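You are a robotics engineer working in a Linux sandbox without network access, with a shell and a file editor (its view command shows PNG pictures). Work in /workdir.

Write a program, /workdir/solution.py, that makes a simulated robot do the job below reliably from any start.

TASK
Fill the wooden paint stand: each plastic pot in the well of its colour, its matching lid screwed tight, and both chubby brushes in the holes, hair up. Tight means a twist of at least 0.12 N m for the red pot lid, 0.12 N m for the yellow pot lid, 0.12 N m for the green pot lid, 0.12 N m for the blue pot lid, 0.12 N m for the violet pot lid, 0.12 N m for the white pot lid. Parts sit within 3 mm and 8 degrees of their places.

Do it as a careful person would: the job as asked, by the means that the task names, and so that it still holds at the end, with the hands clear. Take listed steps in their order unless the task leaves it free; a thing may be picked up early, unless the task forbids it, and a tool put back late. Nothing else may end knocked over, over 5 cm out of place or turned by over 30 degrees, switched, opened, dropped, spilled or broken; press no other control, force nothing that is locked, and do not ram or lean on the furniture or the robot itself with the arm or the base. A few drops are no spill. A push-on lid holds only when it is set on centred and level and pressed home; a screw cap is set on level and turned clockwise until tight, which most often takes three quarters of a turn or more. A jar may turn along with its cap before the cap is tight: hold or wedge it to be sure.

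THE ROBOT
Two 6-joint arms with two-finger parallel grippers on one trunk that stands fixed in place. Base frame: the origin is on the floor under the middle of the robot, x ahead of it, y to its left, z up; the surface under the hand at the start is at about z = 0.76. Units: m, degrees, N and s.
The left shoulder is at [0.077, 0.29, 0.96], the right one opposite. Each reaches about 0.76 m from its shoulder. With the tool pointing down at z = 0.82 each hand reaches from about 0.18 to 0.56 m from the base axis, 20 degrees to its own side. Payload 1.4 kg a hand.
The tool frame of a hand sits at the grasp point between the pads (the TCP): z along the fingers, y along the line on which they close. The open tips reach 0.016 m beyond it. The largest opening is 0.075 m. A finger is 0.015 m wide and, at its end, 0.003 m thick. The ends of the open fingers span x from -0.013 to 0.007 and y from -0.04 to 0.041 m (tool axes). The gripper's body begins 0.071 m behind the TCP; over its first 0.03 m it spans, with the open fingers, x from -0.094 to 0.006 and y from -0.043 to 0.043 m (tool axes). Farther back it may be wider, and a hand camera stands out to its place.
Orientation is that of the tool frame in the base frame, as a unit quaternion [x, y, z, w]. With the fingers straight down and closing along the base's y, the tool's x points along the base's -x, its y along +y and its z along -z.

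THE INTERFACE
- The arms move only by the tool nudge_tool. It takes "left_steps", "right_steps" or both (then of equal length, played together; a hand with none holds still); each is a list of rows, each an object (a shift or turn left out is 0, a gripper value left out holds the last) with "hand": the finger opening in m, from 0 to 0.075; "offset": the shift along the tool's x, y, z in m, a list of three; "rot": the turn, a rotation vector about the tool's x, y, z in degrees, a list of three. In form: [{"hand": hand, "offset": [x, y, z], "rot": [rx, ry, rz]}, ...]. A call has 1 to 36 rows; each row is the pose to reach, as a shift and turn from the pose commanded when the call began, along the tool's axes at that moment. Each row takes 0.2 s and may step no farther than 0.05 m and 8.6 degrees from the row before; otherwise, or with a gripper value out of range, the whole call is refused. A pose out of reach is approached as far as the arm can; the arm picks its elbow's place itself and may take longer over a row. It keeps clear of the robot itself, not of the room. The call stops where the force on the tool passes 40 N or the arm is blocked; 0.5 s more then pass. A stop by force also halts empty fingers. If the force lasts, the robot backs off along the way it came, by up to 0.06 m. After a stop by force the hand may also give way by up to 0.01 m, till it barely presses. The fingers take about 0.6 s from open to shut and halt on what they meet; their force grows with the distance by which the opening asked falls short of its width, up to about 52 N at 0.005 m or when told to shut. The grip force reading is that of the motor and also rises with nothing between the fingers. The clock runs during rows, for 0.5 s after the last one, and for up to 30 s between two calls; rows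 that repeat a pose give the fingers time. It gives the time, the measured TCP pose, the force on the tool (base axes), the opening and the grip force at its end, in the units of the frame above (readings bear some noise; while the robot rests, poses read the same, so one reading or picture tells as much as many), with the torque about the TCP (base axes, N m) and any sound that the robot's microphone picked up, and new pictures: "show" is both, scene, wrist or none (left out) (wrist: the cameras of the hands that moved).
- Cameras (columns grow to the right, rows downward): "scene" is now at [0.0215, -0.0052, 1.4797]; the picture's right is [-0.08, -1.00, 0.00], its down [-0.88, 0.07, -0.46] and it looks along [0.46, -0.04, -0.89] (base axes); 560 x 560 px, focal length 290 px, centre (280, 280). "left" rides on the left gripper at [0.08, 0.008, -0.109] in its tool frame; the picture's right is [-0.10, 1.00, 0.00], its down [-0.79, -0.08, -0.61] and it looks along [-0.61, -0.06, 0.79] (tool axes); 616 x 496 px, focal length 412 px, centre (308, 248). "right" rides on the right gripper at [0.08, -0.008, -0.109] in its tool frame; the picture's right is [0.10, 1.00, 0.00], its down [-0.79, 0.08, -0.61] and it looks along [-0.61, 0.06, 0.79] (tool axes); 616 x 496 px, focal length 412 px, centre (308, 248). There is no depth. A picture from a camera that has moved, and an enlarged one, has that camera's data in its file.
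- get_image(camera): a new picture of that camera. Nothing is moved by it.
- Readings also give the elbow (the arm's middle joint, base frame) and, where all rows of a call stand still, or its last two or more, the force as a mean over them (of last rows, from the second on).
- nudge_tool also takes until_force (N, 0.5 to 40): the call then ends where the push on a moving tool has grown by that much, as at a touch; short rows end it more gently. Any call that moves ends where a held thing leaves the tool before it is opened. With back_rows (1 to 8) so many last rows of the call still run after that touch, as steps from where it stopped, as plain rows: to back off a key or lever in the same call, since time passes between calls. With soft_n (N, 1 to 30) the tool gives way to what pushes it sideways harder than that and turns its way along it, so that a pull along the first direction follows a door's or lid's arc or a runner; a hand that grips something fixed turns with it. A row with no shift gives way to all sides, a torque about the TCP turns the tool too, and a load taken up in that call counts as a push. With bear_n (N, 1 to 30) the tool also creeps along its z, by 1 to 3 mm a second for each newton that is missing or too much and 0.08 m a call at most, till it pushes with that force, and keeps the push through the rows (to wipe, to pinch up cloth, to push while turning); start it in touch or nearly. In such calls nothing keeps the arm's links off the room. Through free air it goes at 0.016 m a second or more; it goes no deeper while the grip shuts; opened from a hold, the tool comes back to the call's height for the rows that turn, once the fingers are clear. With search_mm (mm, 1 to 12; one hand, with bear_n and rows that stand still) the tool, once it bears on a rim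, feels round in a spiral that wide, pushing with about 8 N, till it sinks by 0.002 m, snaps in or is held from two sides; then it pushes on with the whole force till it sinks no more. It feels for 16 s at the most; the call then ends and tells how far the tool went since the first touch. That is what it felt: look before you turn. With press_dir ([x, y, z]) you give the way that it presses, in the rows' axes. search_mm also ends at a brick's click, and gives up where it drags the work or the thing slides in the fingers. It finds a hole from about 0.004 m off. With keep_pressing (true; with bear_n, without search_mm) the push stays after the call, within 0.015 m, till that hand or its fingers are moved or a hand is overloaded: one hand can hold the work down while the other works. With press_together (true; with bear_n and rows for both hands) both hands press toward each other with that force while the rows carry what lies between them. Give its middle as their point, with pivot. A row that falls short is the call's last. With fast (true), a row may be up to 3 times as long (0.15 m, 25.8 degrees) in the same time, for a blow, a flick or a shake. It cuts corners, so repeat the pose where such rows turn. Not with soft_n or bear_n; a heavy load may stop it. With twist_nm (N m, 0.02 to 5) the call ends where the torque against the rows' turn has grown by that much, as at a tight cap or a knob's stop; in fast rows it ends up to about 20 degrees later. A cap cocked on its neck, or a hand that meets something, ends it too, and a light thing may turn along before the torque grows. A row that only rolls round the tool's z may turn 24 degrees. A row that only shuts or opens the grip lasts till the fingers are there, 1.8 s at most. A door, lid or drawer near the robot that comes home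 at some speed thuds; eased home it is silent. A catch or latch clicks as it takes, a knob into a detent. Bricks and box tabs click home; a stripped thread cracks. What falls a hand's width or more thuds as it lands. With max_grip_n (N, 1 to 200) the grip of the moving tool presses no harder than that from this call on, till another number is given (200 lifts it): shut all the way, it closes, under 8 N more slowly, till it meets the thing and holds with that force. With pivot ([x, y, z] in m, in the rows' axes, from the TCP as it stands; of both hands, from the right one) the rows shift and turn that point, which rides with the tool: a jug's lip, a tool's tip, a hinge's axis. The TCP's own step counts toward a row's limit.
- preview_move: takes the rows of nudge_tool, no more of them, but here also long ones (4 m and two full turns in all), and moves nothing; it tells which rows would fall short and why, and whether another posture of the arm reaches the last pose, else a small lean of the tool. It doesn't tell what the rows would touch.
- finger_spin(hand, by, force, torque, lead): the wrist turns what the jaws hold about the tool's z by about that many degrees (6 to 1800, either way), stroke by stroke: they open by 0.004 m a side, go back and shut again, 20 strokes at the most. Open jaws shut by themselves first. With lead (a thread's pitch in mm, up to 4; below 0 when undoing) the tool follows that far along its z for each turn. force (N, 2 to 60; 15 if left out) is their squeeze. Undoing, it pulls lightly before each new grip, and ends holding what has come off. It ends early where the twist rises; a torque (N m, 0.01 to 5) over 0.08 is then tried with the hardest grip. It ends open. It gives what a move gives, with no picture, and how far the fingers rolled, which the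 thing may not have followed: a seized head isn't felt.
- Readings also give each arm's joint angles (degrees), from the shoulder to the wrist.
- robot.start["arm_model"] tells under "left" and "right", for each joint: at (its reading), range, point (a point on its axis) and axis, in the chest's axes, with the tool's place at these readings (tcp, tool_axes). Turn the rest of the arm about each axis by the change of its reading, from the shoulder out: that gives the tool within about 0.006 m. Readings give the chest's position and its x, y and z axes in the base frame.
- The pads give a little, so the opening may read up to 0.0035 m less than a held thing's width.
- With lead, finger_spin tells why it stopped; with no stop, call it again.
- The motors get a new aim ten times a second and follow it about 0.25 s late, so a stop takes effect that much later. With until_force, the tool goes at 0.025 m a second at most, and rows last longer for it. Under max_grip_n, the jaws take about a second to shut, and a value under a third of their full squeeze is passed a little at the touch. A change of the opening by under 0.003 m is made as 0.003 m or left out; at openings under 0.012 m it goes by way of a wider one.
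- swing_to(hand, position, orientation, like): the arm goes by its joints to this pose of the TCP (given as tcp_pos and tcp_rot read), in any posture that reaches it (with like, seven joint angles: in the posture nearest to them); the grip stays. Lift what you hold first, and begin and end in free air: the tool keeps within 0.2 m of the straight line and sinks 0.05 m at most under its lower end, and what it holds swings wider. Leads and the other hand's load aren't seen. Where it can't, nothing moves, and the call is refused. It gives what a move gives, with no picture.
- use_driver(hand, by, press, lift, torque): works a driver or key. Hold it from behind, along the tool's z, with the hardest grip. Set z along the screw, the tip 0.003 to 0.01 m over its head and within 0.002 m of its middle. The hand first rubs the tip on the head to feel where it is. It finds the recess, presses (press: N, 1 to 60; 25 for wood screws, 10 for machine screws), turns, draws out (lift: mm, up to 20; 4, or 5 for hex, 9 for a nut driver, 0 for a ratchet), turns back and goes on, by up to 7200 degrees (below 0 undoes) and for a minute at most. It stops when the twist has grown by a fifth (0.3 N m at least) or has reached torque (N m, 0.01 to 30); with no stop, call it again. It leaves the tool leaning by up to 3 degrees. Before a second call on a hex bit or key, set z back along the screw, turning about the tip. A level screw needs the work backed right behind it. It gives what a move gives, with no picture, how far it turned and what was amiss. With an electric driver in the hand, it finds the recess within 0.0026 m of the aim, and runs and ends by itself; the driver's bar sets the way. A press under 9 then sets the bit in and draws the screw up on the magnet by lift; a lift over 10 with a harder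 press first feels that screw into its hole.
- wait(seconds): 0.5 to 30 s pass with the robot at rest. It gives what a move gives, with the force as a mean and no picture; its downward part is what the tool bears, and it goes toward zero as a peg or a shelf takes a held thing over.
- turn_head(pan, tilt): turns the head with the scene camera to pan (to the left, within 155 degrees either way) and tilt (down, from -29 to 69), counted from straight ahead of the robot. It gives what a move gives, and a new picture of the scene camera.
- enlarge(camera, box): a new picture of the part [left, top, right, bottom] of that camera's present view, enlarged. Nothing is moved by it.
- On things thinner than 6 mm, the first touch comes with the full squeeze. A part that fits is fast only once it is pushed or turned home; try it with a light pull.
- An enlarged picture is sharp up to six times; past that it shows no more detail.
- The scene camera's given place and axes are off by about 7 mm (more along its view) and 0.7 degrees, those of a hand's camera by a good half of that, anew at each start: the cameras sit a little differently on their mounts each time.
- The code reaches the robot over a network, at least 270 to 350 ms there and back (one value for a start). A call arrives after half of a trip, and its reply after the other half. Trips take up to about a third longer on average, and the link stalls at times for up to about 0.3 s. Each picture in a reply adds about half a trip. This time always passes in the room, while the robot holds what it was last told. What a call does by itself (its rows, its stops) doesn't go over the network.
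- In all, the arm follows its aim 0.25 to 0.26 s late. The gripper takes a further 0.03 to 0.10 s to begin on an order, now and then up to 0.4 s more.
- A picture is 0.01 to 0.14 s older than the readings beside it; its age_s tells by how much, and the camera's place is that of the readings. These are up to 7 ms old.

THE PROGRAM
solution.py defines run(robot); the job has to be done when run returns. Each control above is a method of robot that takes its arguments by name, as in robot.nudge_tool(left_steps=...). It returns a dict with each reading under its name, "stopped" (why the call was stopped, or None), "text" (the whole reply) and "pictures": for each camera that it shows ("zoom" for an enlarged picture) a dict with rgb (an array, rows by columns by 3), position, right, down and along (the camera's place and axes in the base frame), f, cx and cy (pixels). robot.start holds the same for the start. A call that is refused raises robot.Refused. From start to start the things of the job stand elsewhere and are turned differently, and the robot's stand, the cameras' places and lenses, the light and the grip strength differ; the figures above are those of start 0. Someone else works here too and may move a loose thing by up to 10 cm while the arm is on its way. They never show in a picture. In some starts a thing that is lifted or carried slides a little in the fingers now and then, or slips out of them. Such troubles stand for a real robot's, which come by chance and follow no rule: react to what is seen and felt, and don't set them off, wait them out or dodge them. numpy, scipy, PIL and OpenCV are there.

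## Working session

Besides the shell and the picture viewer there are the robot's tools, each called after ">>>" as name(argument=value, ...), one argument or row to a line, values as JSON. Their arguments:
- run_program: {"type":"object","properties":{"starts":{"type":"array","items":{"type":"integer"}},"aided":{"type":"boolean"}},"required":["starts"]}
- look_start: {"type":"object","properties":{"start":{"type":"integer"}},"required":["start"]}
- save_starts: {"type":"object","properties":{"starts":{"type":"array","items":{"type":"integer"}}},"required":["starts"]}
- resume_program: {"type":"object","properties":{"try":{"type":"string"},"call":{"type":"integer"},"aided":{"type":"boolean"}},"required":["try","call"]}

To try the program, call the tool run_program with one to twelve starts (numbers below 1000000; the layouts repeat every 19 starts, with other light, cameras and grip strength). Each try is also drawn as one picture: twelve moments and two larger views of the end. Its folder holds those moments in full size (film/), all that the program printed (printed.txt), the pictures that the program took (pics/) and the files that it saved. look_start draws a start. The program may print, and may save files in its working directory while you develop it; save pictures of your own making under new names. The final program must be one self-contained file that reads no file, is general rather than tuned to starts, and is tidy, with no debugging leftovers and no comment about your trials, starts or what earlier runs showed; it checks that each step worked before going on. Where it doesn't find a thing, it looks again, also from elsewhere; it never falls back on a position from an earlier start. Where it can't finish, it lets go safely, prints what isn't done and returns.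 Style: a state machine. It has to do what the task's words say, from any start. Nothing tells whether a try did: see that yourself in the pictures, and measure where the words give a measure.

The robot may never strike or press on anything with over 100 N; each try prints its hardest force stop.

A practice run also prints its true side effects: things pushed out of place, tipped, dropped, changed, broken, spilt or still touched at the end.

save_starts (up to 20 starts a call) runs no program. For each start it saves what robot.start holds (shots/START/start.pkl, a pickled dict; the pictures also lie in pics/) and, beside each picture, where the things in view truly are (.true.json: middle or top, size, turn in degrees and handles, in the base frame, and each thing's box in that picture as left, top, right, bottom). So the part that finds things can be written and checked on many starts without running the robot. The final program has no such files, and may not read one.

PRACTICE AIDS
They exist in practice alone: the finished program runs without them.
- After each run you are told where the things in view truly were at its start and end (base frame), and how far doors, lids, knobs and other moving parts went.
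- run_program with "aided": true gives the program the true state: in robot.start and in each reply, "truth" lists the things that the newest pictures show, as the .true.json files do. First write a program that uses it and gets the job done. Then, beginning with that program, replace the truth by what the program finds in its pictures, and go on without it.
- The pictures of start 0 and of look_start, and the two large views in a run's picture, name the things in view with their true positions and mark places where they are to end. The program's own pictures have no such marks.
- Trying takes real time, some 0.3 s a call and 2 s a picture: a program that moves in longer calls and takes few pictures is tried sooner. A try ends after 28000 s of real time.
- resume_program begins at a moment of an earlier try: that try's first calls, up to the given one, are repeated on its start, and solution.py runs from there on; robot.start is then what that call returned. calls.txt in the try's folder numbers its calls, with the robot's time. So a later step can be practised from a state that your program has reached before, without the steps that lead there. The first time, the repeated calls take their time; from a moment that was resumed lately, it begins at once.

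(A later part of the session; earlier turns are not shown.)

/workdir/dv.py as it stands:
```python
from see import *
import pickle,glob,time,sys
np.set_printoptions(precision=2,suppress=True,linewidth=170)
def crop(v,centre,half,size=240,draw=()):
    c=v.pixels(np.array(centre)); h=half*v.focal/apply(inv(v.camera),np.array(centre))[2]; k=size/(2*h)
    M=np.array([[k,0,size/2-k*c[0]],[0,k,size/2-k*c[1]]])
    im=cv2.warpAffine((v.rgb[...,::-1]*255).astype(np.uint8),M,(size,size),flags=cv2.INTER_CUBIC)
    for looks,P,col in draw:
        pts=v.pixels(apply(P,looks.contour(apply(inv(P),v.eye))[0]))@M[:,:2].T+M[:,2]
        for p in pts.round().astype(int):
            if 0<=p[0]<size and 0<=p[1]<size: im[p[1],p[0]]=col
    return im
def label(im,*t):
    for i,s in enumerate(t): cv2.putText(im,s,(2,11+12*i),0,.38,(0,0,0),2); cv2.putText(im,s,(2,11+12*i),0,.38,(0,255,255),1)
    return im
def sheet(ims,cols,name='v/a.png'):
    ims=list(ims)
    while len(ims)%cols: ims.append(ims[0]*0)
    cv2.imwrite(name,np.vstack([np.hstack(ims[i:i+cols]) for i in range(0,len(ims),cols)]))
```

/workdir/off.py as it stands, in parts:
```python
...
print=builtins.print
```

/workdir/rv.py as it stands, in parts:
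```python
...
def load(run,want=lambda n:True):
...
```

```bash
cd /workdir; cat see.py
```

```text
from hand import *

# ---------------------------------------------------------------- pictures

HUES = {'red': (358, 13, 24), 'green': (136, 30, 46), 'blue': (223, 10, 17), 'violet': (265, 15, 25)}
WOOD = np.array([0.725, 0.61, 0.433])


class View:
    """A picture with its camera's true pose."""

    def __init__(self, picture, camera, in_front=(), gains=1):
        self.rgb = picture['rgb'] * np.float32(gains / 255)
        self.camera, self.focal = camera, picture['f']
        self.centre = np.array([picture['cx'], picture['cy']]) - 0.5
        self.hsv = cv2.split(cv2.cvtColor(cv2.GaussianBlur(self.rgb, (0, 0), 0.8), cv2.COLOR_RGB2HSV))
        self.maps = {}
        self.open = np.zeros(self.rgb.shape[:2], np.float32)
        self.open[2:-2, 2:-2] = 1
        self.hide(in_front)

    def hide(self, parts):
        for corners in parts:
            cv2.fillConvexPoly(self.open, cv2.convexHull(self.pixels(corners).round().astype(np.int32)), 0)

    def behind(self, things):
        """A copy without what some things hide."""
        view = copy(self)
        view.open = self.open.copy()
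        view.hide(apply(thing.pose, thing.outline() * 1.12) for thing in things)
        return view

    def of(self, thing, others):
        """A copy without what is hidden by those of the others that are nearer than a thing."""
        return self.behind(other for other in others if norm((other.pose - self.camera)[:2, 3]) < norm((thing.pose - self.camera)[:2, 3]))

    @property
    def eye(self):
        return self.camera[:3, 3]

    def pixels(self, points):
        p = apply(inv(self.camera), points)
        return p[..., :2] / np.maximum(p[..., 2:], 0.005) * self.focal + self.centre

    def rays(self, pixels):
        flat = (pixels - self.centre) / self.focal
        return np.concatenate([flat, np.ones_like(flat[..., :1])], -1) @ self.camera[:3, :3].T

    def scale(self, point):
        """Pixels to a metre at a point."""
        return self.focal / max(apply(inv(self.camera), point)[2], 0.02)

    def at_height(self, points, height):
        """The points, moved along their lines of sight to a height."""
        return self.eye + (points - self.eye) * ((height - self.eye[2]) / (points[..., 2] - self.eye[2]))[..., None]

    def sample(self, image, pixels):
        pixels = pixels.astype(np.float32)
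        return cv2.remap(image, pixels[..., 0], pixels[..., 1], cv2.INTER_LINEAR)

    def like(self, paint):
        """For each pixel, 0 to 1: how much it looks like a paint, or like two joined by |, mostly the first."""
        if paint not in self.maps:
            hue, saturation, value = self.hsv

            def near(middle, inner, outer):
                return ramp(np.abs((hue - middle + 180) % 360 - 180), outer, inner)

            if '|' in paint:
                mostly, partly = paint.split('|')
                found = np.maximum(self.like(mostly), 0.8 * self.like(partly))
            elif paint == 'white':
                found = ramp(saturation - 0.15 * near(196, 14, 24), 0.32, 0.17) * ramp(value, 0.18, 0.3)
            elif paint == 'metal':
                found = ramp(saturation, 0.34, 0.22) * ramp(value, 0.1, 0.18)
            elif paint == 'yellow':
                found = near(51, 11, 17) * ramp(saturation, 0.55, 0.68) * ramp(value, 0.15, 0.25)
            elif paint == 'wood':
                found = near(35, 12, 20) * ramp(saturation, 0.18, 0.26) * ramp(saturation, 0.72, 0.62) * ramp(value, 0.1, 0.2)
            elif paint == 'table':
                found = near(196, 8, 14) * ramp(saturation, 0.5, 0.7)
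            else:
                found = near(*HUES[paint]) * ramp(saturation, 0.25, 0.42) * ramp(value, 0.04, 0.09)
            self.maps[paint] = found.astype(np.float32)
        return self.maps[paint]


class Camera:
    def __init__(self, robot, name):
        self.robot, self.name, self.first = robot, name, robot.start['pictures'][name]
        self.gains = np.ones(3)

    def balance(self, view, stand):
        """Takes out the colour cast that a view shows on the stand's wood, unless that is no wood at all."""
        pixels = view.pixels(apply(stand, np.vstack([circle(0.03) + [*well, 0] for well in WELLS.values()])))
        gains = self.gains * WOOD / (np.median(view.sample(view.rgb, pixels[None])[0], 0) + 1e-3)
        if gains.max() < min(1.6 * gains.min(), 2):
            self.gains = gains

    def shows(self, place, in_front, points):
        """For each point, 0 to 1: whether a picture from a pose would show it."""
        view = View(self.first, place, in_front)
        return view.sample(view.open, view.pixels(points).reshape(-1, points.shape[-2], 2)).reshape(points.shape[:-1])

    def view(self, place, around=None, in_front=()):
        """A new picture from this true pose, enlarged around some points if any are given."""
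        if around is None:
            return View(self.robot.get_image(camera=self.name)['pictures'][self.name], place, in_front, self.gains)
        pixels, size = View(self.first, place).pixels(around), np.array(self.first['rgb'].shape[1::-1])
        half = np.clip(np.ptp(pixels, axis=0) / size, 0.15, 1).max() * size / 2
        middle = np.clip((pixels.min(0) + pixels.max(0)) / 2, half, size - half)
        frame = np.r_[middle - half, middle + half].round().astype(int).tolist()
        return View(self.robot.enlarge(camera=self.name, box=frame)['pictures']['zoom'], place, in_front, self.gains)


def contrast(a, b, clear=0.06):
    """0 to 1: how clearly two colours differ."""
    step = norm(a - b) / (norm(a + b) / 2 + 0.2)
    return step**2 / (step**2 + clear**2)


# ---------------------------------------------------------------- what things look like


class StandLooks:
    """The top of the stand: coloured rings and dark holes in wood. Face 0 is the background."""

    SPAN = 0.3
    MIDDLES = np.array([(*place, 0) for place in (*WELLS.values(), *HOLES)])
    RADII = np.array([0.025] * len(WELLS) + [0.00675] * len(HOLES))
    FACES = np.r_[2 + np.arange(len(WELLS)), 0, 0]
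    paints = [None, 'wood', *WELLS]

    def faces_met(self, eye, rays):
        met = eye - rays * eye[2] / rays[..., 2:]
        gaps = norm(met[..., None, :] - self.MIDDLES) - self.RADII
        return np.where(gaps.min(-1) < 0, self.FACES[gaps.argmin(-1)], (np.abs(met[..., :2]) < STAND_HALF).all(-1))

    def contour(self, eye):
        rims = [circle(radius) + middle for radius, middle in zip(self.RADII, self.MIDDLES)]
        corners = np.array([[1, 1, 0], [-1, 1, 0], [-1, -1, 0], [1, -1, 0]]) * np.r_[STAND_HALF, 0]
        sides = np.roll(corners, 1, 0) - corners
        edges = corners + np.linspace(0.04, 0.96, 24)[:, None, None] * sides
        return np.vstack([*rims, *edges]), np.vstack([np.cross(Z, circle(1))] * len(rims) + [unit(sides)] * len(edges))


class RoundLooks:
    """Stacked cylinders as (low, high, radius in mm, paint), each with a side and an end face. Face 0 is the background."""

    SPAN = 0.018

    def __init__(self, parts):
        self.low, self.high, self.radius = np.array([part[:3] for part in parts]).T / 1000
        self.paints = [None, *(part[3] for part in parts for _ in range(2))]

    def cast(self, eye, rays):
        """How far along each ray the thing is met, and the face there."""
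        o, d = eye[..., None, :], rays[..., None, :]
        a, b = (d[..., :2] ** 2).sum(-1) + 1e-15, (o[..., :2] * d[..., :2]).sum(-1)
        square = b * b - a * ((o[..., :2] ** 2).sum(-1) - self.radius**2)
        root = np.sqrt(np.maximum(square, 0))
        to_low, to_high = ((z - o[..., 2]) / (d[..., 2] + 1e-15) for z in (self.low, self.high))
        side, end = (-b - root) / a, np.minimum(to_low, to_high)
        met = np.maximum(side, end)
        met = np.where((square > 0) & (met < np.minimum((root - b) / a, np.maximum(to_low, to_high))), met, np.inf)
        part, met = met.argmin(-1), met.min(-1)
        at_end = np.take_along_axis(end > side, part[..., None], -1)[..., 0]
        return met, np.where(np.isfinite(met), 1 + 2 * part + at_end, 0)

    def faces_met(self, eye, rays):
        return self.cast(eye, rays)[1]

    def contour(self, eye):
        """Points and directions of the rims and flanks that can be seen."""
        points, directions = [], []
        for low, high, radius in zip(self.low, self.high, self.radius):
            for z in sorted({round(low, 4), round(high, 4)}):
                points.append(circle(radius, z, int(radius / 0.0003)))
                directions.append(unit(np.cross(Z, points[-1])))
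            for sign in (1, -1):
                a = np.arctan2(eye[1], eye[0]) + sign * np.arccos(radius / max(radius, norm(eye[:2])))
                points.append(radius * np.array([np.cos(a), np.sin(a), 0]) + np.arange(low + 0.0008, high, 0.0015)[:, None] * Z)
                directions.append(0 * points[-1] + Z)
        points, directions = np.vstack(points), np.vstack(directions)
        seen = self.cast(eye, points - eye)[0] > 1 - 0.0006 / norm(eye)
        return points[seen], directions[seen]


def looks_of(thing):
    colour = thing.colour
    label = [] if colour == 'white' else [(-14.3, 4.6, 17.91, f'{colour}|white')]
    body = [(-19, -17.3, 16.4, 'white'), (-17.3, 6.8, 17.9, 'white'), *label]
    return RoundLooks({
        'pot': body + [(6.8, 17.3, 15.9, 'white'), (17.29, 17.31, 14.3, colour)],
        'jar': body + [(6.8, 9.2, 15.9, 'white'), (9.2, 20.7, 18.15, colour)],
        'lid': [(-6, 5.6, 18.1, colour)],
        'brush': [(-78, -76.5, 5, 'wood'), (-76.5, 28, 5.9, 'wood'), (28, 53.5, 5.5, 'metal'), (53.5, 68, 5.2, 'wood')],
    }[thing.kind])


# ---------------------------------------------------------------- fitting looks to pictures


def spread(shifts, degrees):
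    return np.r_[np.broadcast_to(shifts, 3), np.radians(np.broadcast_to(degrees, 3))]


def find_edges(view, looks, place, reach, grain):
    """Contour points, the edges found across them, their normals, merits and weights; the reach counts in grains."""
    eye = apply(inv(place), view.eye)
    points, directions = looks.contour(eye)
    pixels = view.pixels(apply(place, points))
    normals = unit(view.pixels(apply(place, points + 1e-4 * directions)) - pixels)[:, ::-1] * [1, -1]

    def across(image, offsets):
        return view.sample(image, pixels[:, None] + grain * normals[:, None] * offsets[..., None])

    before, after = (looks.faces_met(eye, view.rays(pixels + k * grain * normals) @ place[:3, :3]) for k in (-1.5, 1.5))
    keep = (before != after) & (across(view.open, np.array([-4, 0, 4])).min(1) > 0.9)
    points, pixels, normals, before, after = (a[keep] for a in (points, pixels, normals, before, after))
    if not keep.any():
        return points, pixels, normals, np.zeros(0), np.zeros(0)
    steps, each = np.arange(-reach - 2, reach + 2.5), np.arange(len(points))
    likes = np.array([across(view.like(paint or looks.paints[1]), steps) for paint in looks.paints])
    first, second = likes[before, each], likes[after, each]
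    first, second = (np.where(face[:, None] > 0, 0.2 + 0.8 * own, 1 - 0.6 * other)
                     for face, own, other in ((before, first, second), (after, second, first)))
    colours = across(view.rgb, steps)
    merit = first[:, :-4] * second[:, 4:] * contrast(colours[:, 3:-1], colours[:, 1:-3])
    weight = np.array([0.3 if looks.paints[a] == looks.paints[b] else 1 for a, b in zip(before, after)])
    best = (merit * (1 - 0.4 * (steps[2:-2] / (reach + 1)) ** 2)).argmax(1)
    offset, fine = steps[2:-2][best], np.arange(-2, 2.1, 0.5)
    for _ in range(2):
        slope = (np.diff(across(view.rgb, offset[:, None] + fine), axis=1) ** 2).sum(2) + 1e-9
        offset = offset + slope @ (fine[1:] - 0.25) / slope.sum(1)
    return points, pixels + grain * normals * offset[:, None], normals, merit[each, best], weight


def fit(views, looks, guess, leeway, axes=np.eye(3), reach=0.003):
    """Moves a pose onto the edges in some views, with a leeway along and about the given axes.

    Each view may show the thing a little larger or smaller, and those after the first also a little shifted.
    Gives the pose, the share of the contour that lies on edges and the number of points that do.
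    """
    centre, frame = guess[:3, 3], pose(axes, guess[:3, 3])
    scales = [view.scale(centre) for view in views]
    grains = [max(1, 0.00022 * scale) for scale in scales]
    sights = [along(centre - view.eye, centre)[:3, :3] for view in views]
    for i, view in enumerate(views):
        leeway = np.r_[leeway, [0.001 if i else 1e-6] * 2, norm(centre - view.eye) * (0.6 / scales[i] + 0.00005) / looks.SPAN]
    x, nudges = np.zeros(len(leeway)), 1e-6 * np.eye(len(leeway) + 1, len(leeway), -1)

    def placed(x):
        return frame @ twist(x) @ inv(frame) @ guess

    def shown(x, i):
        return shift(x[..., 6 + 3 * i:9 + 3 * i] @ sights[i].T) @ placed(x)

    for steps in np.geomspace(np.clip(reach * scales[0] / grains[0], 3, 18), 2, 5).round():
        found = [find_edges(view, looks, shown(x, i), steps, grains[i]) for i, view in enumerate(views)]
        merits, shares = (np.concatenate([edges[k] for edges in found]) for k in (3, 4))
        for _ in range(3):
            misses = np.hstack([((views[i].pixels(apply(shown(x + nudges, i), points)) - edges) * normals).sum(-1) / grains[i]
                                for i, (points, edges, normals, *_) in enumerate(found)])
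            slopes = (misses[1:] - misses[0]) * 1e6
            weights = shares * merits / (1 + (misses[0] / (steps / 3)) ** 2) / (steps / 2) ** 2
            x = x - np.linalg.solve(slopes * weights @ slopes.T + np.diag(leeway**-2.0), slopes @ (weights * misses[0]) + x / leeway**2)
    support = shares * ramp(merits, 0.05, 0.3) * ramp(np.abs(misses[0]), 2.2, 0.8)
    owner = np.concatenate([np.full(len(edges[0]), i) for i, edges in enumerate(found)])
    return placed(x), np.mean([support[owner == i].sum() / max(shares[owner == i].sum(), 24) for i in range(len(views))]), support.sum()


def match_round(view, looks, centre, axes, span):
    """For each axis: the best pose within a span across the line of sight, and how well its paints agree."""
    cell, half = 0.0016, 20
    count = int(span / cell)
    steps = np.arange(-half - count, half + count + 1) * cell
    grid = apply(along(centre - view.eye, centre), np.stack(np.meshgrid(steps, steps, [0]), -1)[:, :, 0])
    middle, inner = slice(count, len(steps) - count), slice(half, len(steps) - half)
    places = along(axes, centre)
    met = looks.faces_met(apply(inv(places), view.eye)[:, None, None], (grid[middle, middle] - view.eye) @ places[:, None, :3, :3])
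    pixels = view.pixels(grid)
    seen = view.sample(view.open, pixels)

    def total(regions, image):
        windows = sliding_window_view(image, met.shape[1:]).reshape(-1, met[0].size)
        return regions.reshape(len(axes), -1).astype(np.float32) @ windows.T

    paints = sorted(set(looks.paints[1:]))
    likes = [view.sample(view.like(paint), pixels) * seen for paint in paints]
    regions = [np.array([own == paint for own in looks.paints])[met] for paint in paints]
    areas = np.array([total(region, seen) for region in regions]) + 1e-3
    shares = np.array([total(region, like) for region, like in zip(regions, likes)]) / areas
    around = maximum_filter(met > 0, (1, 5, 5)) & (met == 0)
    spill = total(around, np.max([like * (0.4 if paint == 'white' and len(paints) > 1 else 1)
                                  for paint, like in zip(paints, likes) if '|' not in paint], 0)) / (total(around, seen) + 1e-3)
    shown = areas.sum(0) / (met > 0).sum((1, 2))[:, None]
    colours = view.sample(view.rgb, pixels)
    steps = np.maximum(*(contrast(np.roll(colours, 1, k), np.roll(colours, -1, k), 0.1) for k in (0, 1)))
    border = maximum_filter(met > 0, (1, 3, 3)) & maximum_filter(met == 0, (1, 3, 3))
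    edges = total(border, steps * seen) / (total(border, seen) + 1e-3)
    painted = (shares * areas**0.7).sum(0) / (areas**0.7).sum(0) - 0.4 * spill
    merits = painted * (0.3 + 0.7 * ramp(edges, 0.1, 0.8)) * ramp(shown, 0.2, 0.6)
    return along(axes, grid[inner, inner].reshape(-1, 3)[merits.argmax(1)]), merits.max(1)


def match_brush(view, places):
    """For each pose: how well a wooden handle with a metal ferrule stands out there."""
    spine = apply(places, np.r_[-0.075, np.linspace(-0.072, 0.024, 13), np.linspace(0.032, 0.05, 4)][:, None] * Z)
    side = unit(np.cross(places[:, None, :3, 2], spine - view.eye))
    side[:, 0] = places[:, :3, 2]

    def at(image, offset):
        return view.sample(image, view.pixels(spine + offset * side))

    flanks = [contrast(at(view.rgb, 0.003 * sign), at(view.rgb, 0.008 * sign)) for sign in (1, -1)]
    flanks[0][:, 0] = 1
    seen = at(view.open, 0)
    handle, ferrule = (((at(view.like(paint), 0) * np.minimum(*flanks) - 0.3) * seen)[:, part].sum(1) / np.maximum(seen[:, part].sum(1), least)
                       for paint, part, least in (('wood', slice(14), 5), ('metal', slice(14, 18), 2)))
    return np.sqrt(np.maximum((handle + 0.3) * (ferrule + 0.3), 0))


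def agreement(view, thing, places):
    """For each pose: how well the thing's paints agree with a view."""
    if thing.kind == 'brush':
        return match_brush(view, places)
    return np.hstack([match_round(view, looks_of(thing), place[:3, 3], place[None, :3, 2], 0.002)[1] for place in places])


def best_fit(views, thing, places, merits, odds, leeway, axes=np.eye(3), count=4):
    """Fits the most promising of some poses; gives the best pose and its merit.

    A pose ranks higher the more of the pictures it explains and the better its odds are.
    """
    radius, low, high = SIZES[thing.kind]

    def rank(places, merits, views):
        slants = np.radians([angle(places[..., :3, 2], view.eye - places[..., :3, 3]) for view in views])
        return (merits + odds(places) - 0.2) * (np.pi * radius * np.abs(np.cos(slants)) + 2 * (high - low) * np.sin(slants)).mean(0) ** 0.5

    found, ranks = [], rank(places, merits, views[:1])
    while len(found) < count and ranks.max() > 0:
        guess = places[ranks.argmax()]
        ranks[(angle(places[:, :3, 2], guess[:3, 2]) < 12) & (norm(places[:, :3, 3] - guess[:3, 3]) < 0.005)] = 0
        if len(views) > 1:
            depths = np.linspace(-0.015, 0.015, 11)
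            deeper = shift(depths[:, None] * unit(guess[:3, 3] - views[0].eye)) @ guess
            guess = deeper[(agreement(views[1], thing, deeper) - 5 * np.abs(depths)).argmax()]
        place, support, _ = fit(views, looks_of(thing), guess, leeway, axes)
        found.append((place, (support + np.mean([agreement(view, thing, place[None]) for view in views])) / 2))
    return max(found, key=lambda entry: rank(*entry, views), default=(None, 0))


# ---------------------------------------------------------------- finding things


def spot_stand(view, near, span, yaws):
    """The stand's rough pose, by its rings, within a span of a pose."""
    cell = 0.003
    steps = np.arange(-span - 0.12, span + 0.12, cell)
    grid = np.stack(np.meshgrid(steps, steps, [0], indexing='ij'), -1)[:, :, 0]
    pixels = view.pixels(apply(near, grid))
    radii = norm(np.stack(np.mgrid[-11:12, -11:12], -1)) * cell
    ring, around = ((np.abs(radii - r) < 0.0035).astype(np.float32) for r in (0.0215, 0.03))
    rings = [cv2.filter2D(view.sample(view.like(colour), pixels), -1, ring / ring.sum() - around / around.sum()) for colour in WELLS]
    votes = np.array([sum(np.roll(found, -np.round(middle[:2] / cell).astype(int), (0, 1))
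                          for found, middle in zip(rings, apply(spin(float(yaw)), StandLooks.MIDDLES))) for yaw in yaws])
    k, i, j = np.unravel_index(votes.argmax(), votes.shape)
    return near @ shift(grid[i, j]) @ spin(float(yaws[k]))


def find_stand(view, near, span, leeway):
    """The stand's pose as a view shows it: close to a pose or else within a span of it; None if it is not seen."""
    for wide in (False, True):
        place = spot_stand(view, near, span, range(-24, 25, 4)) if wide else near
        for reach in (0.004, 0.002):
            place, support, count = fit([view], StandLooks(), place, leeway, reach=reach)
        if support > 0.52 and count > 20:
            return place


def seeds(view, thing, low, high):
    """Where the thing may be in a level rectangle: the middles of patches of its colour, or of its ferrule."""
    paint, width, count = ('metal', 0.012, 20) if thing.kind == 'brush' else (thing.colour, 0.03, 5)
    cell = 0.002
    grid = np.stack(np.meshgrid(np.arange(low[0], high[0], cell), np.arange(low[1], high[1], cell), [0.785]), -1)[:, :, 0]
    pixels = view.pixels(grid)
    found = view.sample(view.like(paint) * view.open, pixels)
    strength = np.subtract(*(cv2.GaussianBlur(found, (0, 0), k * width / cell) for k in (0.3, 0.9)))
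    peaks = (strength == maximum_filter(strength, int(1.2 * width / cell))) & (strength > 0.08)
    return grid[peaks][np.argsort(-strength[peaks])[:count]]


def resting(view, thing, places, floor):
    """Poses, moved along the line of sight till the thing rests on a floor."""
    depth = places[..., 2, 3] - apply(places, thing.outline())[..., 2].min(-1)
    return pose(places[..., :3, :3], view.at_height(places[..., :3, 3], floor + depth))


def askew(places):
    """Degrees from standing or lying."""
    return np.abs((angle(places[..., :3, 2], Z) + 45) % 90 - 45)


def floor_under(view, thing, place, stand):
    """The height of what a thing rests on: the stand, a wooden board, rests on that or, also if it leans, the table."""
    if (np.abs(apply(inv(stand), place[:3, 3])[:2]) < STAND_HALF).all():
        return STAND_TOP
    pixels = view.pixels(circle(0.03, BOARD) + place[:3, 3] * [1, 1, 0])
    wood, table = (view.sample(view.like(paint), pixels[None]).sum() for paint in ('wood', 'table'))
    if wood < max(table, 8) or askew(place) > 9:
        return TABLE
    return ON_RESTS - thing.radius if thing.kind == 'brush' else BOARD


def find_on(views, thing, points, floor, known=None):
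    """The pose and merit of a thing that rests on a floor near some points of the first view, or as it is known to."""
    view = views[0]
    if thing.kind == 'brush':
        nudges = shift(np.array([(0, y, z - FERRULE) for y in (-0.002, 0, 0.002) for z in (-0.004, 0, 0.004)]))
        lying = spin(np.arange(0, 360, 2.0)[:, None]) @ spin(90.0, Y) @ nudges
        places = (shift(view.at_height(np.array(points), floor + thing.radius))[:, None, None] @ lying).reshape(-1, 4, 4)
        merits, turns = match_brush(view, places), [1.5, 1.5, 10]
    else:
        axes = directions([0, 14, 27], 14) if thing.kind == 'lid' else directions([0, 20, 90, 160, 180], 15)
        places, merits = match_round(view, looks_of(thing), view.at_height(points[0], floor + SIZES[thing.kind][2]), axes, 0.02)
        places, turns = resting(view, thing, places, floor), 9

    def odds(places):
        changed = 0 if known is None else ramp(angle(places[..., :3, 2], known[:3, 2]), 10, 40) + ramp(norm((places - known)[..., :3, 3]), 0.004, 0.016)
        return -0.05 * ramp(askew(places), 5, 12) - 0.1 * (places[..., 2, 2] < -0.5) - 0.05 * changed

    if known is not None:
        places, merits = np.r_[[known], places], np.r_[2, merits]
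    return best_fit(views, thing, places, merits, odds, spread([0.005, 0.005, 0.002 * len(views) ** 2], turns), count=5)


def seat(view, thing, place, floor):
    """A pose from a single view, made to rest on a floor, and upright if it nearly is."""
    flat = angle(place[:3, 2], Z) < 7
    place = resting(view, thing, along(Z, place[:3, 3]) if flat else place, floor)
    return fit([view], looks_of(thing), place, spread([0.02, 0.02, 0.0015], 0.1 if flat else [2, 2, 5]), reach=0.0015)[0]


def find_at(view, thing, seed, stand, known=None):
    """The pose and merit of a thing that rests near a point of a view from above."""
    place, merit = find_on([view], thing, [seed], floor_under(view, thing, shift(seed), stand), known)
    if place is None:
        return None, 0
    floor = floor_under(view, thing, place, stand)
    return seat(view, thing, place, floor), merit * ramp(abs(Thing(thing.kind, None, place).bottom() - floor), 0.03, 0.012)


def right_way_up(view, place):
    """A lid's pose, turned over unless the face in view is plain where it is the top and ringed where it is the hollow."""
    side = np.sign(apply(inv(place), view.eye)[2])
    rings = np.array([view.pixels(apply(place, circle(radius, 0.0058 * side))) for radius in np.linspace(0.009, 0.017, 16)])
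    light, seen = view.sample(view.hsv[2], rings), view.sample(view.open, rings).min(0)
    hollow = np.median(seen * np.ptp(light, axis=0) / (light.mean(0) + 0.01)) > 0.28
    return place if hollow == (side < 0) else place @ pose(DOWN)


def find_again(views, thing):
    """The pose and merit of a thing that should rest about where it was."""
    points = [thing.mark]
    if thing.kind == 'brush':
        points += list(seeds(views[0], thing, thing.mark - 0.035, thing.mark + 0.035)[:4])
    return find_on(views, thing, points, thing.bottom(), thing.pose)


def find_near(views, thing, guess, leeway, hand):
    """The pose and merit of a thing that is held close to a pose; it may have turned between the pads of a hand."""
    axes, pads = hand[:3, :3], hand @ shift(0.01 * Z)
    gripped = apply(inv(guess), pads[:3, 3]) * Z

    def turned(degrees):
        return pads @ spin(degrees, Y) @ inv(pads) @ guess

    def odds(places):
        change = angle(places[..., :3, 2], guess[:3, 2])
        return -0.12 * ramp(change, 0, 24) - 0.05 * ramp(change, 24, 70) - 4 * norm(apply(places, gripped) - apply(guess, gripped))

    if thing.kind == 'brush':
        slides = np.array([a * axes[:, 1] + b * np.cross(axes[:, 1], guess[:3, 2]) + c * guess[:3, 2] for a, b, c in product(
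            np.linspace(-1, 1, 5) * leeway[1], np.linspace(-0.005, 0.005, 5), np.linspace(-0.016, 0.016, 9))])
        places = (shift(slides)[:, None] @ turned(np.arange(-60, 61, 1.5))).reshape(-1, 4, 4)
        merits = np.mean([match_brush(view, places) for view in views], 0)
    else:
        fans = turned(np.arange(-75, 76, 3.0).reshape(3, -1))
        places, merits = map(np.concatenate, zip(*(match_round(views[0], looks_of(thing), fan[:, :3, 3].mean(0), fan[:, :3, 2], 0.01)
                                                   for fan in fans)))
    return best_fit(views, thing, np.r_[[guess], places], np.r_[2, merits], odds, leeway, axes)


def find_home(views, thing, home):
    """The pose and merit of a thing that should stand in its place in the stand, where it can only lean."""
    foot = home @ shift((SIZES[thing.kind][1] + 0.01) * Z)
    if thing.kind == 'brush':
        for view in views:
            view.hide([apply(foot, np.r_[circle(0.008, -0.012), circle(0.008, HOLE_DEPTH - 0.01)])])
    places = shift(foot[:3, 3]) @ along(directions([0, 2, 4], 2), np.zeros(3)) @ inv(foot) @ home
    place = places[sum(agreement(view, thing, places) for view in views).argmax()]
    place, support, _ = fit(views, looks_of(thing), place, spread([0.003, 0.003, 0.001], 3), reach=0.002)
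    return place, (support + np.mean([agreement(view, thing, place[None]) for view in views])) / 2
```

```bash
cd /workdir; grep -n "white\|trouble" runs/048_start8/log.txt | cut -c1-200 | head -80
```

```text
178:#945 stage_pot white t=1884 real=1227
179:  #951 rest white pot 1  [ 312.2 -490.3  783.8] m0.63 err [-161.8 -874.7   -3.2] tilt 30/0
180:  #951 take right white pot False
181:  #955 rest white pot 1 WEAK [ 312.2 -490.3  783.8] m0.34 err [-161.8 -874.7   -3.2] tilt 30/0
182:  #958 rest white pot 1  [ 308.8 -497.6  777.9] m0.89 err [-165.3 -882.    -9.1] tilt 0/0
183:  #958 take right white pot False
184:  #963 rest white pot 1  [ 307.  -499.   778.7] m0.86 err [-167.1 -883.4   -8.3] tilt 12/0
185:  #966 rest white pot 2  [ 306.6 -499.   781. ] m0.62 err [-167.4 -883.4   -6. ] tilt 14/0
186:  #966 take right white pot False
187:  #970 rest white pot 1  [ 304.9 -502.8  782.1] m0.86 err [-169.2 -887.2   -4.9] tilt 24/0
188:  #973 rest white pot 2  [ 305.9 -499.7  778.4] m0.63 err [-168.1 -884.1   -8.6] tilt 24/0
189:  #980 take right white pot grip [-1.5 -0.   7.2] lean 0/0.0 w 36.3
190:  #983 held right white pot 1  moved [10.1  3.   6.3] 4.9 deg m0.36 err [-158.9 -875.    24.9] tilt 20/0
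191:  #987 held right white pot 1  moved [-7.  -4.8 -3.5] 19.5 deg m0.64 err [-193.3 -438.1   21.4] tilt 20/0
193:#994 set_lid white t=1995 real=1284
194:  #999 rest white lid 1 WEAK [ 310.1 -491.6  772.3] m0.02 err [  34.1 -458.     6.3] tilt 21/0
195:  #1002 rest white lid 1 WEAK [ 310.1 -491.6  772.3] m0.10 err [  34.1 -458.     6.3] tilt 21/0
196:trouble: the white lid is not seen where it should be
197:#1002 recover white t=2016 real=1294
198:#1002 survey white t=2016 real=1294
200:#1006 stage_pot white t=2020 real=1301
201:  #1011 rest white pot 1 WEAK [269.1 -33.6 783.3] m0.43 err [-205.  -418.    -3.7] tilt 17/0
202:  #1014 rest white pot 1 WEAK [269.1 -33.6 783.3] m0.43 err [-205.  -418.    -3.7] tilt 17/0
203:trouble: the white pot is not seen where it should be
204:#1014 recover white t=2043 real=1314
205:#1014 survey white t=2043 real=1314
207:#1019 stage_pot white t=2053 real=1322
208:  #1024 rest white pot 1  [469.7 390.2 784.1] m0.74 err [-4.3  5.9 -2.9] tilt 0/0
209:  #1027 rest white pot 2  [471.  390.1 789.7] m0.93 err [-3.1  5.7  2.7] tilt 0/0
210:  #1034 take left white pot grip [-0.2  0.   4.4] lean -0/0.0 w 34.4
211:  #1037 held left white pot 1  moved [-0.6  0.1 -0.5] 1.9 deg m0.92 err [-3.3  4.6  3.2] tilt 2/1
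212:  #1041 held left white pot 1  moved [-0.1  0.   0.2] 0.2 deg m0.79 err [-2.4 -0.1 -0.1] tilt 0/1
214:#1047 set_lid white t=2110 real=1349
215:  #1051 rest white lid 1 WEAK [478.4 389.9 766.1] m0.01 err [202.3 423.5   0.1] tilt 0/0
216:  #1054 rest white lid 1 WEAK [478.4 389.9 766.1] m0.02 err [202.3 423.5   0.1] tilt 0/0
217:trouble: the white lid is not seen where it should be
218:#1054 recover white t=2124 real=1358
219:#1054 survey white t=2124 real=1358
220:  lost ['white lid']
221:#1059 seek white t=2132 real=1364
222:#1067 stage_pot white t=2132 real=1378
223:#1067 set_lid white t=2132 real=1378
224:  #1072 rest white lid 1  [727.3 139.6 764.6] m0.55 err [451.2 173.2  -1.4] tilt 171/0
225:  #1072 take left white lid False
226:trouble: no hand can get at the white lid
227:#1072 recover white t=2157 real=1387
228:#1072 survey white t=2157 real=1387
229:  lost ['white lid']
230:#1077 seek white t=2167 real=1394
231:#1085 stage_pot white t=2167 real=1409
232:#1085 set_lid white t=2167 real=1409
233:  #1090 rest white lid 1 WEAK [709.8 131.8 770.8] m0.41 err [433.7 165.4   4.8] tilt 16/0
234:  #1094 rest white lid 1  [741.3 133.5 765.8] m0.71 err [465.3 167.1  -0.2] tilt 170/0
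235:  #1094 take left white lid False
236:trouble: no hand can get at the white lid
237:#1094 recover white t=2202 real=1420
238:#1094 survey white t=2202 real=1420
240:#1099 stage_pot white t=2212 real=1428
241:#1099 set_lid white t=2212 real=1428
242:  #1105 rest white lid 1 WEAK [ 542.8 -138.6  774.7] m0.44 err [ 266.8 -105.     8.7] tilt 33/0
243:  #1108 rest white lid 1 WEAK [ 542.8 -138.6  774.7] m0.44 err [ 266.8 -105.     8.7] tilt 33/0
244:trouble: the white lid is not seen where it should be
245:#1108 recover white t=2241 real=1438
246:#1108 survey white t=2241 real=1438
247:  lost ['white lid']
262:  lost ['white lid']
277:  lost ['white lid']
278:#1217 seek white t=2502 real=1584
279:#1225 stage_pot white t=2502 real=1605
280:#1225 set_lid white t=2502 real=1605
281:  #1230 rest white lid 1 WEAK [709.7 131.8 770.8] m0.49 err [433.7 165.4   4.8] tilt 16/0
282:  #1233 rest white lid 1  [735.9 133.7 764.9] m0.74 err [459.9 167.3  -1.1] tilt 173/0
283:  #1233 take left white lid False
284:trouble: no hand can get at the white lid
285:#1233 recover white t=2542 real=1619
286:#1233 survey white t=2542 real=1619
287:  lost ['white lid']
288:#1238 seek white t=2552 real=1626
289:#1246 stage_pot white t=2552 real=1640
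290:#1246 set_lid white t=2552 real=1640
```

```bash
cd /workdir; sed -n 1,12p runs/048_start8/log.txt | cut -c1-200; sed -n 170,215p runs/048_start8/log.txt | cut -c1-200; cat rv.py; ls runs/048_start8 | head -20
```

```text
#0 set_up  t=0 real=0
  stand [413.  -53.6 788. ] off [-2.  -3.6  0. ]
#5 survey  t=12 real=5
  lost []
#8 calibrate  t=12 real=110
#29 calibrate  t=90 real=147
#50 stage_pot red t=145 real=171
  #55 rest red pot 1  [460.1 209.8 788.8] m0.87 err [-1.9  4.4  1.8] tilt 0/0
  #58 rest red pot 2  [458.8 209.5 790.1] m0.84 err [-3.2  4.1  3.1] tilt 0/0
  #65 take left red pot grip [1.3 0.  6.2] lean -0/-0.0 w 34.4
  #68 held left red pot 1  moved [-0.3  0.1  2.1] 0.9 deg m0.93 err [-3.5  3.1  1. ] tilt 2/1
  #71 held left red pot 1  moved [-0.2 -0.   0.4] 0.1 deg m0.92 err [-1.5  0.2 -0.6] tilt 1/2
  #924 held right blue jar 1  moved [-0.   0.1  0.1] 0.5 deg m0.82 err [-1.4  1.5 -2.1] tilt 1/0
  #926 anchor [ 0.7 -1.6  0.1] [-0.2  0.1 -0.1]
  #935 INSERT right blue jar True [ 0.1 -0.7 -2.4] tilt 0.2 grip [-1.1 -0.3 28.2] lean 1/-0.2 w 35.5 beside [0. 0.]
  SEATED blue jar off [-0.9  0.1  0. ] tilt 0
#938 inspect_jar blue t=1868 real=1216
  INSPECT blue jar 0.68 [-2.   0.3 -0.2] tilt 1.3
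#942 survey blue t=1884 real=1222
  lost []
#945 stage_pot white t=1884 real=1227
  #951 rest white pot 1  [ 312.2 -490.3  783.8] m0.63 err [-161.8 -874.7   -3.2] tilt 30/0
  #951 take right white pot False
  #955 rest white pot 1 WEAK [ 312.2 -490.3  783.8] m0.34 err [-161.8 -874.7   -3.2] tilt 30/0
  #958 rest white pot 1  [ 308.8 -497.6  777.9] m0.89 err [-165.3 -882.    -9.1] tilt 0/0
  #958 take right white pot False
  #963 rest white pot 1  [ 307.  -499.   778.7] m0.86 err [-167.1 -883.4   -8.3] tilt 12/0
  #966 rest white pot 2  [ 306.6 -499.   781. ] m0.62 err [-167.4 -883.4   -6. ] tilt 14/0
  #966 take right white pot False
  #970 rest white pot 1  [ 304.9 -502.8  782.1] m0.86 err [-169.2 -887.2   -4.9] tilt 24/0
  #973 rest white pot 2  [ 305.9 -499.7  778.4] m0.63 err [-168.1 -884.1   -8.6] tilt 24/0
  #980 take right white pot grip [-1.5 -0.   7.2] lean 0/0.0 w 36.3
  #983 held right white pot 1  moved [10.1  3.   6.3] 4.9 deg m0.36 err [-158.9 -875.    24.9] tilt 20/0
  #987 held right white pot 1  moved [-7.  -4.8 -3.5] 19.5 deg m0.64 err [-193.3 -438.1   21.4] tilt 20/0
  #994 down right [278.  -44.1 779. ]
#994 set_lid white t=1995 real=1284
  #999 rest white lid 1 WEAK [ 310.1 -491.6  772.3] m0.02 err [  34.1 -458.     6.3] tilt 21/0
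  #1002 rest white lid 1 WEAK [ 310.1 -491.6  772.3] m0.10 err [  34.1 -458.     6.3] tilt 21/0
trouble: the white lid is not seen where it should be
#1002 recover white t=2016 real=1294
#1002 survey white t=2016 real=1294
  lost []
#1006 stage_pot white t=2020 real=1301
  #1011 rest white pot 1 WEAK [269.1 -33.6 783.3] m0.43 err [-205.  -418.    -3.7] tilt 17/0
  #1014 rest white pot 1 WEAK [269.1 -33.6 783.3] m0.43 err [-205.  -418.    -3.7] tilt 17/0
trouble: the white pot is not seen where it should be
#1014 recover white t=2043 real=1314
#1014 survey white t=2043 real=1314
  lost []
#1019 stage_pot white t=2053 real=1322
  #1024 rest white pot 1  [469.7 390.2 784.1] m0.74 err [-4.3  5.9 -2.9] tilt 0/0
  #1027 rest white pot 2  [471.  390.1 789.7] m0.93 err [-3.1  5.7  2.7] tilt 0/0
  #1034 take left white pot grip [-0.2  0.   4.4] lean -0/0.0 w 34.4
  #1037 held left white pot 1  moved [-0.6  0.1 -0.5] 1.9 deg m0.92 err [-3.3  4.6  3.2] tilt 2/1
  #1041 held left white pot 1  moved [-0.1  0.   0.2] 0.2 deg m0.79 err [-2.4 -0.1 -0.1] tilt 0/1
  #1047 down left [278.  -44.1 779. ]
#1047 set_lid white t=2110 real=1349
  #1051 rest white lid 1 WEAK [478.4 389.9 766.1] m0.01 err [202.3 423.5   0.1] tilt 0/0
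# rv.py RUN n n n ... : show logged views with the last fit drawn
from dv import *
def load(run,want=lambda n:True):
    V={}
    for n,(cam,f,c,op,im,fits) in pickle.load(open(f'runs/{run}'+'/views.pkl','rb')).items():
        if not want(n): continue
        v=View(dict(rgb=cv2.imdecode(im,1)[...,::-1],f=f,cx=c[0]+.5,cy=c[1]+.5),cam); v.open=(cv2.imdecode(op,0)>0).astype(np.float32); v.fits=fits; V[n]=v
    for c in pickle.load(open(f'runs/{run}'+'/cases.pkl','rb')):
        for n in c[1]:
            if c[5][0] is not None and n in V: V[n].fits.append((c[3][:2],c[5][0],c[5][1]))
    return V
def show(v,fits=None,w=420,text=''):
    im=(v.rgb[...,::-1]*255).astype(np.uint8).copy(); k=w/im.shape[1]; im=cv2.resize(im,None,fx=k,fy=k,interpolation=cv2.INTER_AREA)
    op=cv2.resize(v.open,im.shape[1::-1]); im[(op>0.05)&(op<.95)]=(0,255,0)
    for of,P,s in (v.fits[-1:] if fits is None else fits):
        looks=StandLooks() if of=='stand' else looks_of(Thing(*of,None))
        for p in ((v.pixels(apply(P,looks.contour(apply(inv(P),v.eye))[0]))+.5)*k-.5).round().astype(int):
            if 0<=p[0]<im.shape[1] and 0<=p[1]<im.shape[0]: im[p[1]:p[1]+2,p[0]:p[0]+2]=(0,255,255)
        text+=' %.2f'%s
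    out=np.zeros((int(w*496/616)+1,w,3),np.uint8) if v.rgb.shape[0]!=v.rgb.shape[1] else np.zeros((w,w,3),np.uint8); out[:im.shape[0]]=im[:out.shape[0]]
    return label(out,text)
if __name__=='__main__':
    rs=[tuple(map(int,(a+'-'+a).split('-')[:2])) for a in sys.argv[2:]]
    V=load(sys.argv[1],lambda n:any(lo<=n<=hi for lo,hi in rs)); ns=[]
    for a in sys.argv[2:]:
        lo,hi=map(int,(a+'-'+a).split('-')[:2]); ns+=[n for n in V if lo<=n<=hi]
    w=420 if len(ns)<=9 else 320
    ims=[show(V[n],w=w,text=str(n)) for n in ns]; h=max(i.shape[0] for i in ims)
    sheet([np.pad(i,((0,h-i.shape[0]),(0,0),(0,0))) for i in ims],min(len(ims),3 if len(ns)<=9 else 4))
calls.txt
cases.pkl
film
film.png
log.txt
pics
printed.txt
solution.py
state_0000_set_up.pkl
state_0005_survey.pkl
state_0008_calibrate.pkl
state_0029_calibrate.pkl
state_0050_stage_pot.pkl
state_0077_set_lid.pkl
state_0113_screw_lid.pkl
state_0160_tighten_lid.pkl
state_0194_seat_jar.pkl
state_0241_inspect_jar.pkl
state_0244_survey.pkl
state_0247_stage_pot.pkl
```

```bash
cd /workdir; python3 rv.py 048_start8 951 955 958 963 966 970 973 983 987
```

```text
(no output)
```

View /workdir/v/a.png

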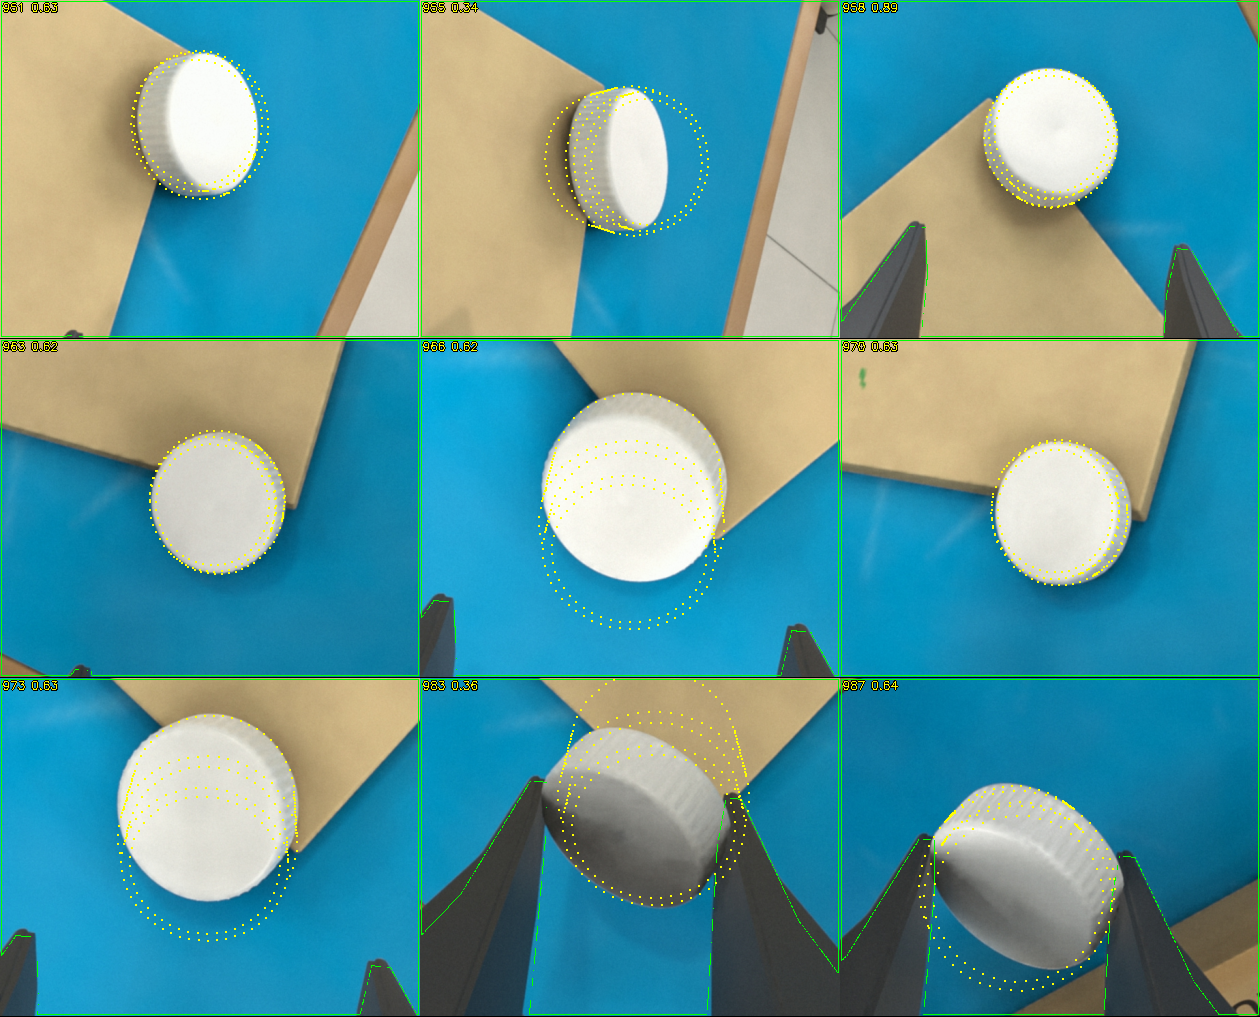

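```bash
cd /workdir; cat off.py; cat > t35.py <<'E'
import pickle,glob,sys,numpy as np
np.set_printoptions(precision=0,suppress=True,linewidth=170)
last=None
for f in sorted(glob.glob(f'runs/{sys.argv[1]}/state_*')):
    D=pickle.load(open(f,'rb'))
    if not D['table']: continue
    s=' '.join('%s %s'%(k,None if p is None else np.r_[p[:3,3]*1e3,np.degrees(np.arccos(np.clip(p[2,2],-1,1)))]) for k,c,p in D['table']['things'] if c==sys.argv[2])
    if s!=last: print(D['n'],D['state'],s)
    last=s
E
python3 t35.py 048_start8 white | head -20; grep -n "survey" runs/048_start8/log.txt | head
```

```text
# offline restore of a logged state
import sys,glob,types,re
src=open('solution.py').read(); exec(src)
class Fake:
    Refused=RuntimeError; start={}
def state(run,n):
    return restore(Fake(),glob.glob(f'runs/{run}/state_%04d*.pkl'%n)[0])[0]
print=builtins.print
5 survey pot None lid None
8 calibrate pot [ 305. -483.  785.   35.] lid [ 310. -492.  772.   21.]
414 stage_pot pot [ 305. -483.  785.   35.] lid [ 310. -492.  772.   22.]
775 stage_pot pot [ 305. -483.  785.   35.] lid [ 310. -492.  772.   21.]
994 set_lid pot [280. -44. 778.   0.] lid [ 310. -492.  772.   21.]
1002 recover pot [280. -44. 778.   0.] lid None
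1006 stage_pot pot [269. -34. 783.  17.] lid [478. 390. 766.   0.]
1014 recover pot None lid [478. 390. 766.   0.]
1019 stage_pot pot [477. 389. 779.   0.] lid [478. 390. 766.   0.]
1047 set_lid pot [278. -44. 789.   0.] lid [478. 390. 766.   0.]
1054 recover pot [278. -44. 789.   0.] lid None
1059 seek pot [285. -45. 779.   0.] lid None
1067 set_lid pot [285. -45. 779.   0.] lid [710. 132. 770.  16.]
1072 recover pot [285. -45. 779.   0.] lid [727. 140. 765. 171.]
1077 seek pot [285. -45. 779.   0.] lid None
1085 set_lid pot [285. -45. 779.   0.] lid [710. 132. 771.  16.]
1094 recover pot [285. -45. 779.   0.] lid [741. 133. 766. 170.]
1099 set_lid pot [285. -45. 779.   0.] lid [ 543. -139.  775.   33.]
1108 recover pot [285. -45. 779.   0.] lid None
1225 set_lid pot [285. -45. 779.   0.] lid [710. 132. 771.  16.]
3:#5 survey  t=12 real=5
44:#244 survey red t=524 real=424
77:#411 survey green t=846 real=629
110:#597 survey violet t=1203 real=852
143:#772 survey yellow t=1540 real=1042
176:#942 survey blue t=1884 real=1222
198:#1002 survey white t=2016 real=1294
205:#1014 survey white t=2043 real=1314
219:#1054 survey white t=2124 real=1358
228:#1072 survey white t=2157 real=1387
```

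```bash
cd /workdir; for r in runs/048_*; do echo "== $r $(tail -1 $r/log.txt)"; grep -n -B3 "^trouble" $r/log.txt | cut -c1-170 | head -14; done 2>/dev/null | grep -v "^--" | head -120
```

```text
== runs/048_start12 END #1610 t=3005 real=1893 done 8 troubles 1
14-#76 set_lid red t=192 real=223
15-  #83 rest red lid 1  [ 515.9 -174.1  772.4] m0.93 err [ 2.3 -0.3  1.4] tilt 18/18
16-  #86 rest red lid 2  [ 517.7 -176.3  770. ] m0.86 err [ 4.1 -2.5 -1. ] tilt 17/18
17:trouble: the right hand, 0 mm open, does not hold the red lid
== runs/048_start13 END #1683 t=3048 real=1930 done 8 troubles 1
42-#314 stage_pot green t=591 real=499
43-  #319 rest green pot 1 WEAK [459.2 148.5 787. ] m0.02 err [-46.9 -88.9  -0. ] tilt 0/0
44-  #322 rest green pot 1 WEAK [459.2 148.5 787. ] m0.00 err [-46.9 -88.9  -0. ] tilt 0/0
45:trouble: the green pot is not seen where it should be
== runs/048_start14 END #1485 t=2832 real=1746 done 8 troubles 1
186-  #1150 rest white pot 1  [277.6 -35.9 779.9] m0.95 err [-2.2 -0.9  0.9] tilt 0/0
187-  #1160 INSERT right white lid True [-0.7  0.1 -0.8] tilt 0.3 grip [-1.  -0.2 13.5] lean -1/-0.3 w 35.6 beside [0. 0.]
188-#1162 screw_lid white t=2144 real=1390
189:trouble: the white lid has not taken hold
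== runs/048_start15 END #1428 t=2708 real=1667 done 8 troubles 1
53-#334 set_lid green t=660 real=531
54-  #342 rest green lid 1  [ 467.7 -376.5  777.1] m0.95 err [0.8 0.3 3.1] tilt 0/0
55-  #345 rest green lid 2 WEAK [ 467.7 -376.5  777.1] m0.48 err [ 56.8 -65.7   3.1] tilt 0/0
56:trouble: the green lid is not seen where it should be
== runs/048_start17 END #1932 t=3250 real=2162 done 8 troubles 2
101-  #754 held right violet lid 1  moved [ 0.  0. -0.] 0.2 deg m0.88 err [-1.7 -1.3 -0.2] tilt 1/0
102-  #756 rest violet pot 1  [278.7 -43.  779.6] m0.65 err [-7.1  1.2  0.6] tilt 8/0
103-  #791 INSERT right violet lid False [-0.5 -0.5 24. ] tilt 0.8 grip [-0.2 -0.2 14.6] lean -2/-0.5 w 35.3 beside [ 1.4 -1.4]
104:trouble: the violet lid does not go onto its pot
179-  #1351 take left blue pot grip [-0.9  0.   5.1] lean 0/-0.0 w 34.8
180-  #1354 held left blue pot 1  moved [-0.2  0.3  0.9] 1.6 deg m0.90 err [-5.7  5.4  3.6] tilt 2/1
181-  #1355 SAYS nudge_tool stopped in row 6 (left hand): the held thing left the tool; the commanded pose is now the measured one
182:trouble: the left arm stopped in row 6 (left hand): the held thing left the tool; the commanded pose is now the measured one
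== runs/048_start18 END #1397 t=2844 real=1716 done 8 troubles 0
== runs/048_start2 END #1375 t=2676 real=1637 done 8 troubles 1
125-#698 set_lid yellow t=1353 real=929
126-  #704 rest yellow lid 1  [ 482.1 -426.3  772.8] m0.92 err [ 3.2 -2.8  0.8] tilt 19/19
127-  #707 rest yellow lid 2 WEAK [ 482.1 -426.3  772.8] m0.46 err [-8.8 55.2  6.8] tilt 19/0
128:trouble: the yellow lid is not seen where it should be
== runs/048_start3 END #1454 t=2778 real=1710 done 8 troubles 0
== runs/048_start5 END #1701 t=3029 real=1932 done 8 troubles 0
== runs/048_start7 END #1614 t=2893 real=1801 done 8 troubles 1
192-#1350 screw_lid white t=2349 real=1516
193-  #1383 held right white jar 1  moved [2.3 0.  3. ] 10.9 deg m0.70 err [-2.   1.9 -1.1] tilt 12/3
194-#1383 tighten_lid white t=2415 real=1548
195:trouble: the hands cannot meet at the white jar
== runs/048_start8 END #1297 t=2669 real=1696 done 7 troubles 9
193-#994 set_lid white t=1995 real=1284
194-  #999 rest white lid 1 WEAK [ 310.1 -491.6  772.3] m0.02 err [  34.1 -458.     6.3] tilt 21/0
195-  #1002 rest white lid 1 WEAK [ 310.1 -491.6  772.3] m0.10 err [  34.1 -458.     6.3] tilt 21/0
196:trouble: the white lid is not seen where it should be
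200-#1006 stage_pot white t=2020 real=1301
201-  #1011 rest white pot 1 WEAK [269.1 -33.6 783.3] m0.43 err [-205.  -418.    -3.7] tilt 17/0
202-  #1014 rest white pot 1 WEAK [269.1 -33.6 783.3] m0.43 err [-205.  -418.    -3.7] tilt 17/0
203:trouble: the white pot is not seen where it should be
214-#1047 set_lid white t=2110 real=1349
215-  #1051 rest white lid 1 WEAK [478.4 389.9 766.1] m0.01 err [202.3 423.5   0.1] tilt 0/0
216-  #1054 rest white lid 1 WEAK [478.4 389.9 766.1] m0.02 err [202.3 423.5   0.1] tilt 0/0
217:trouble: the white lid is not seen where it should be
== runs/048_start9 END #1333 t=2570 real=1595 done 8 troubles 0
```

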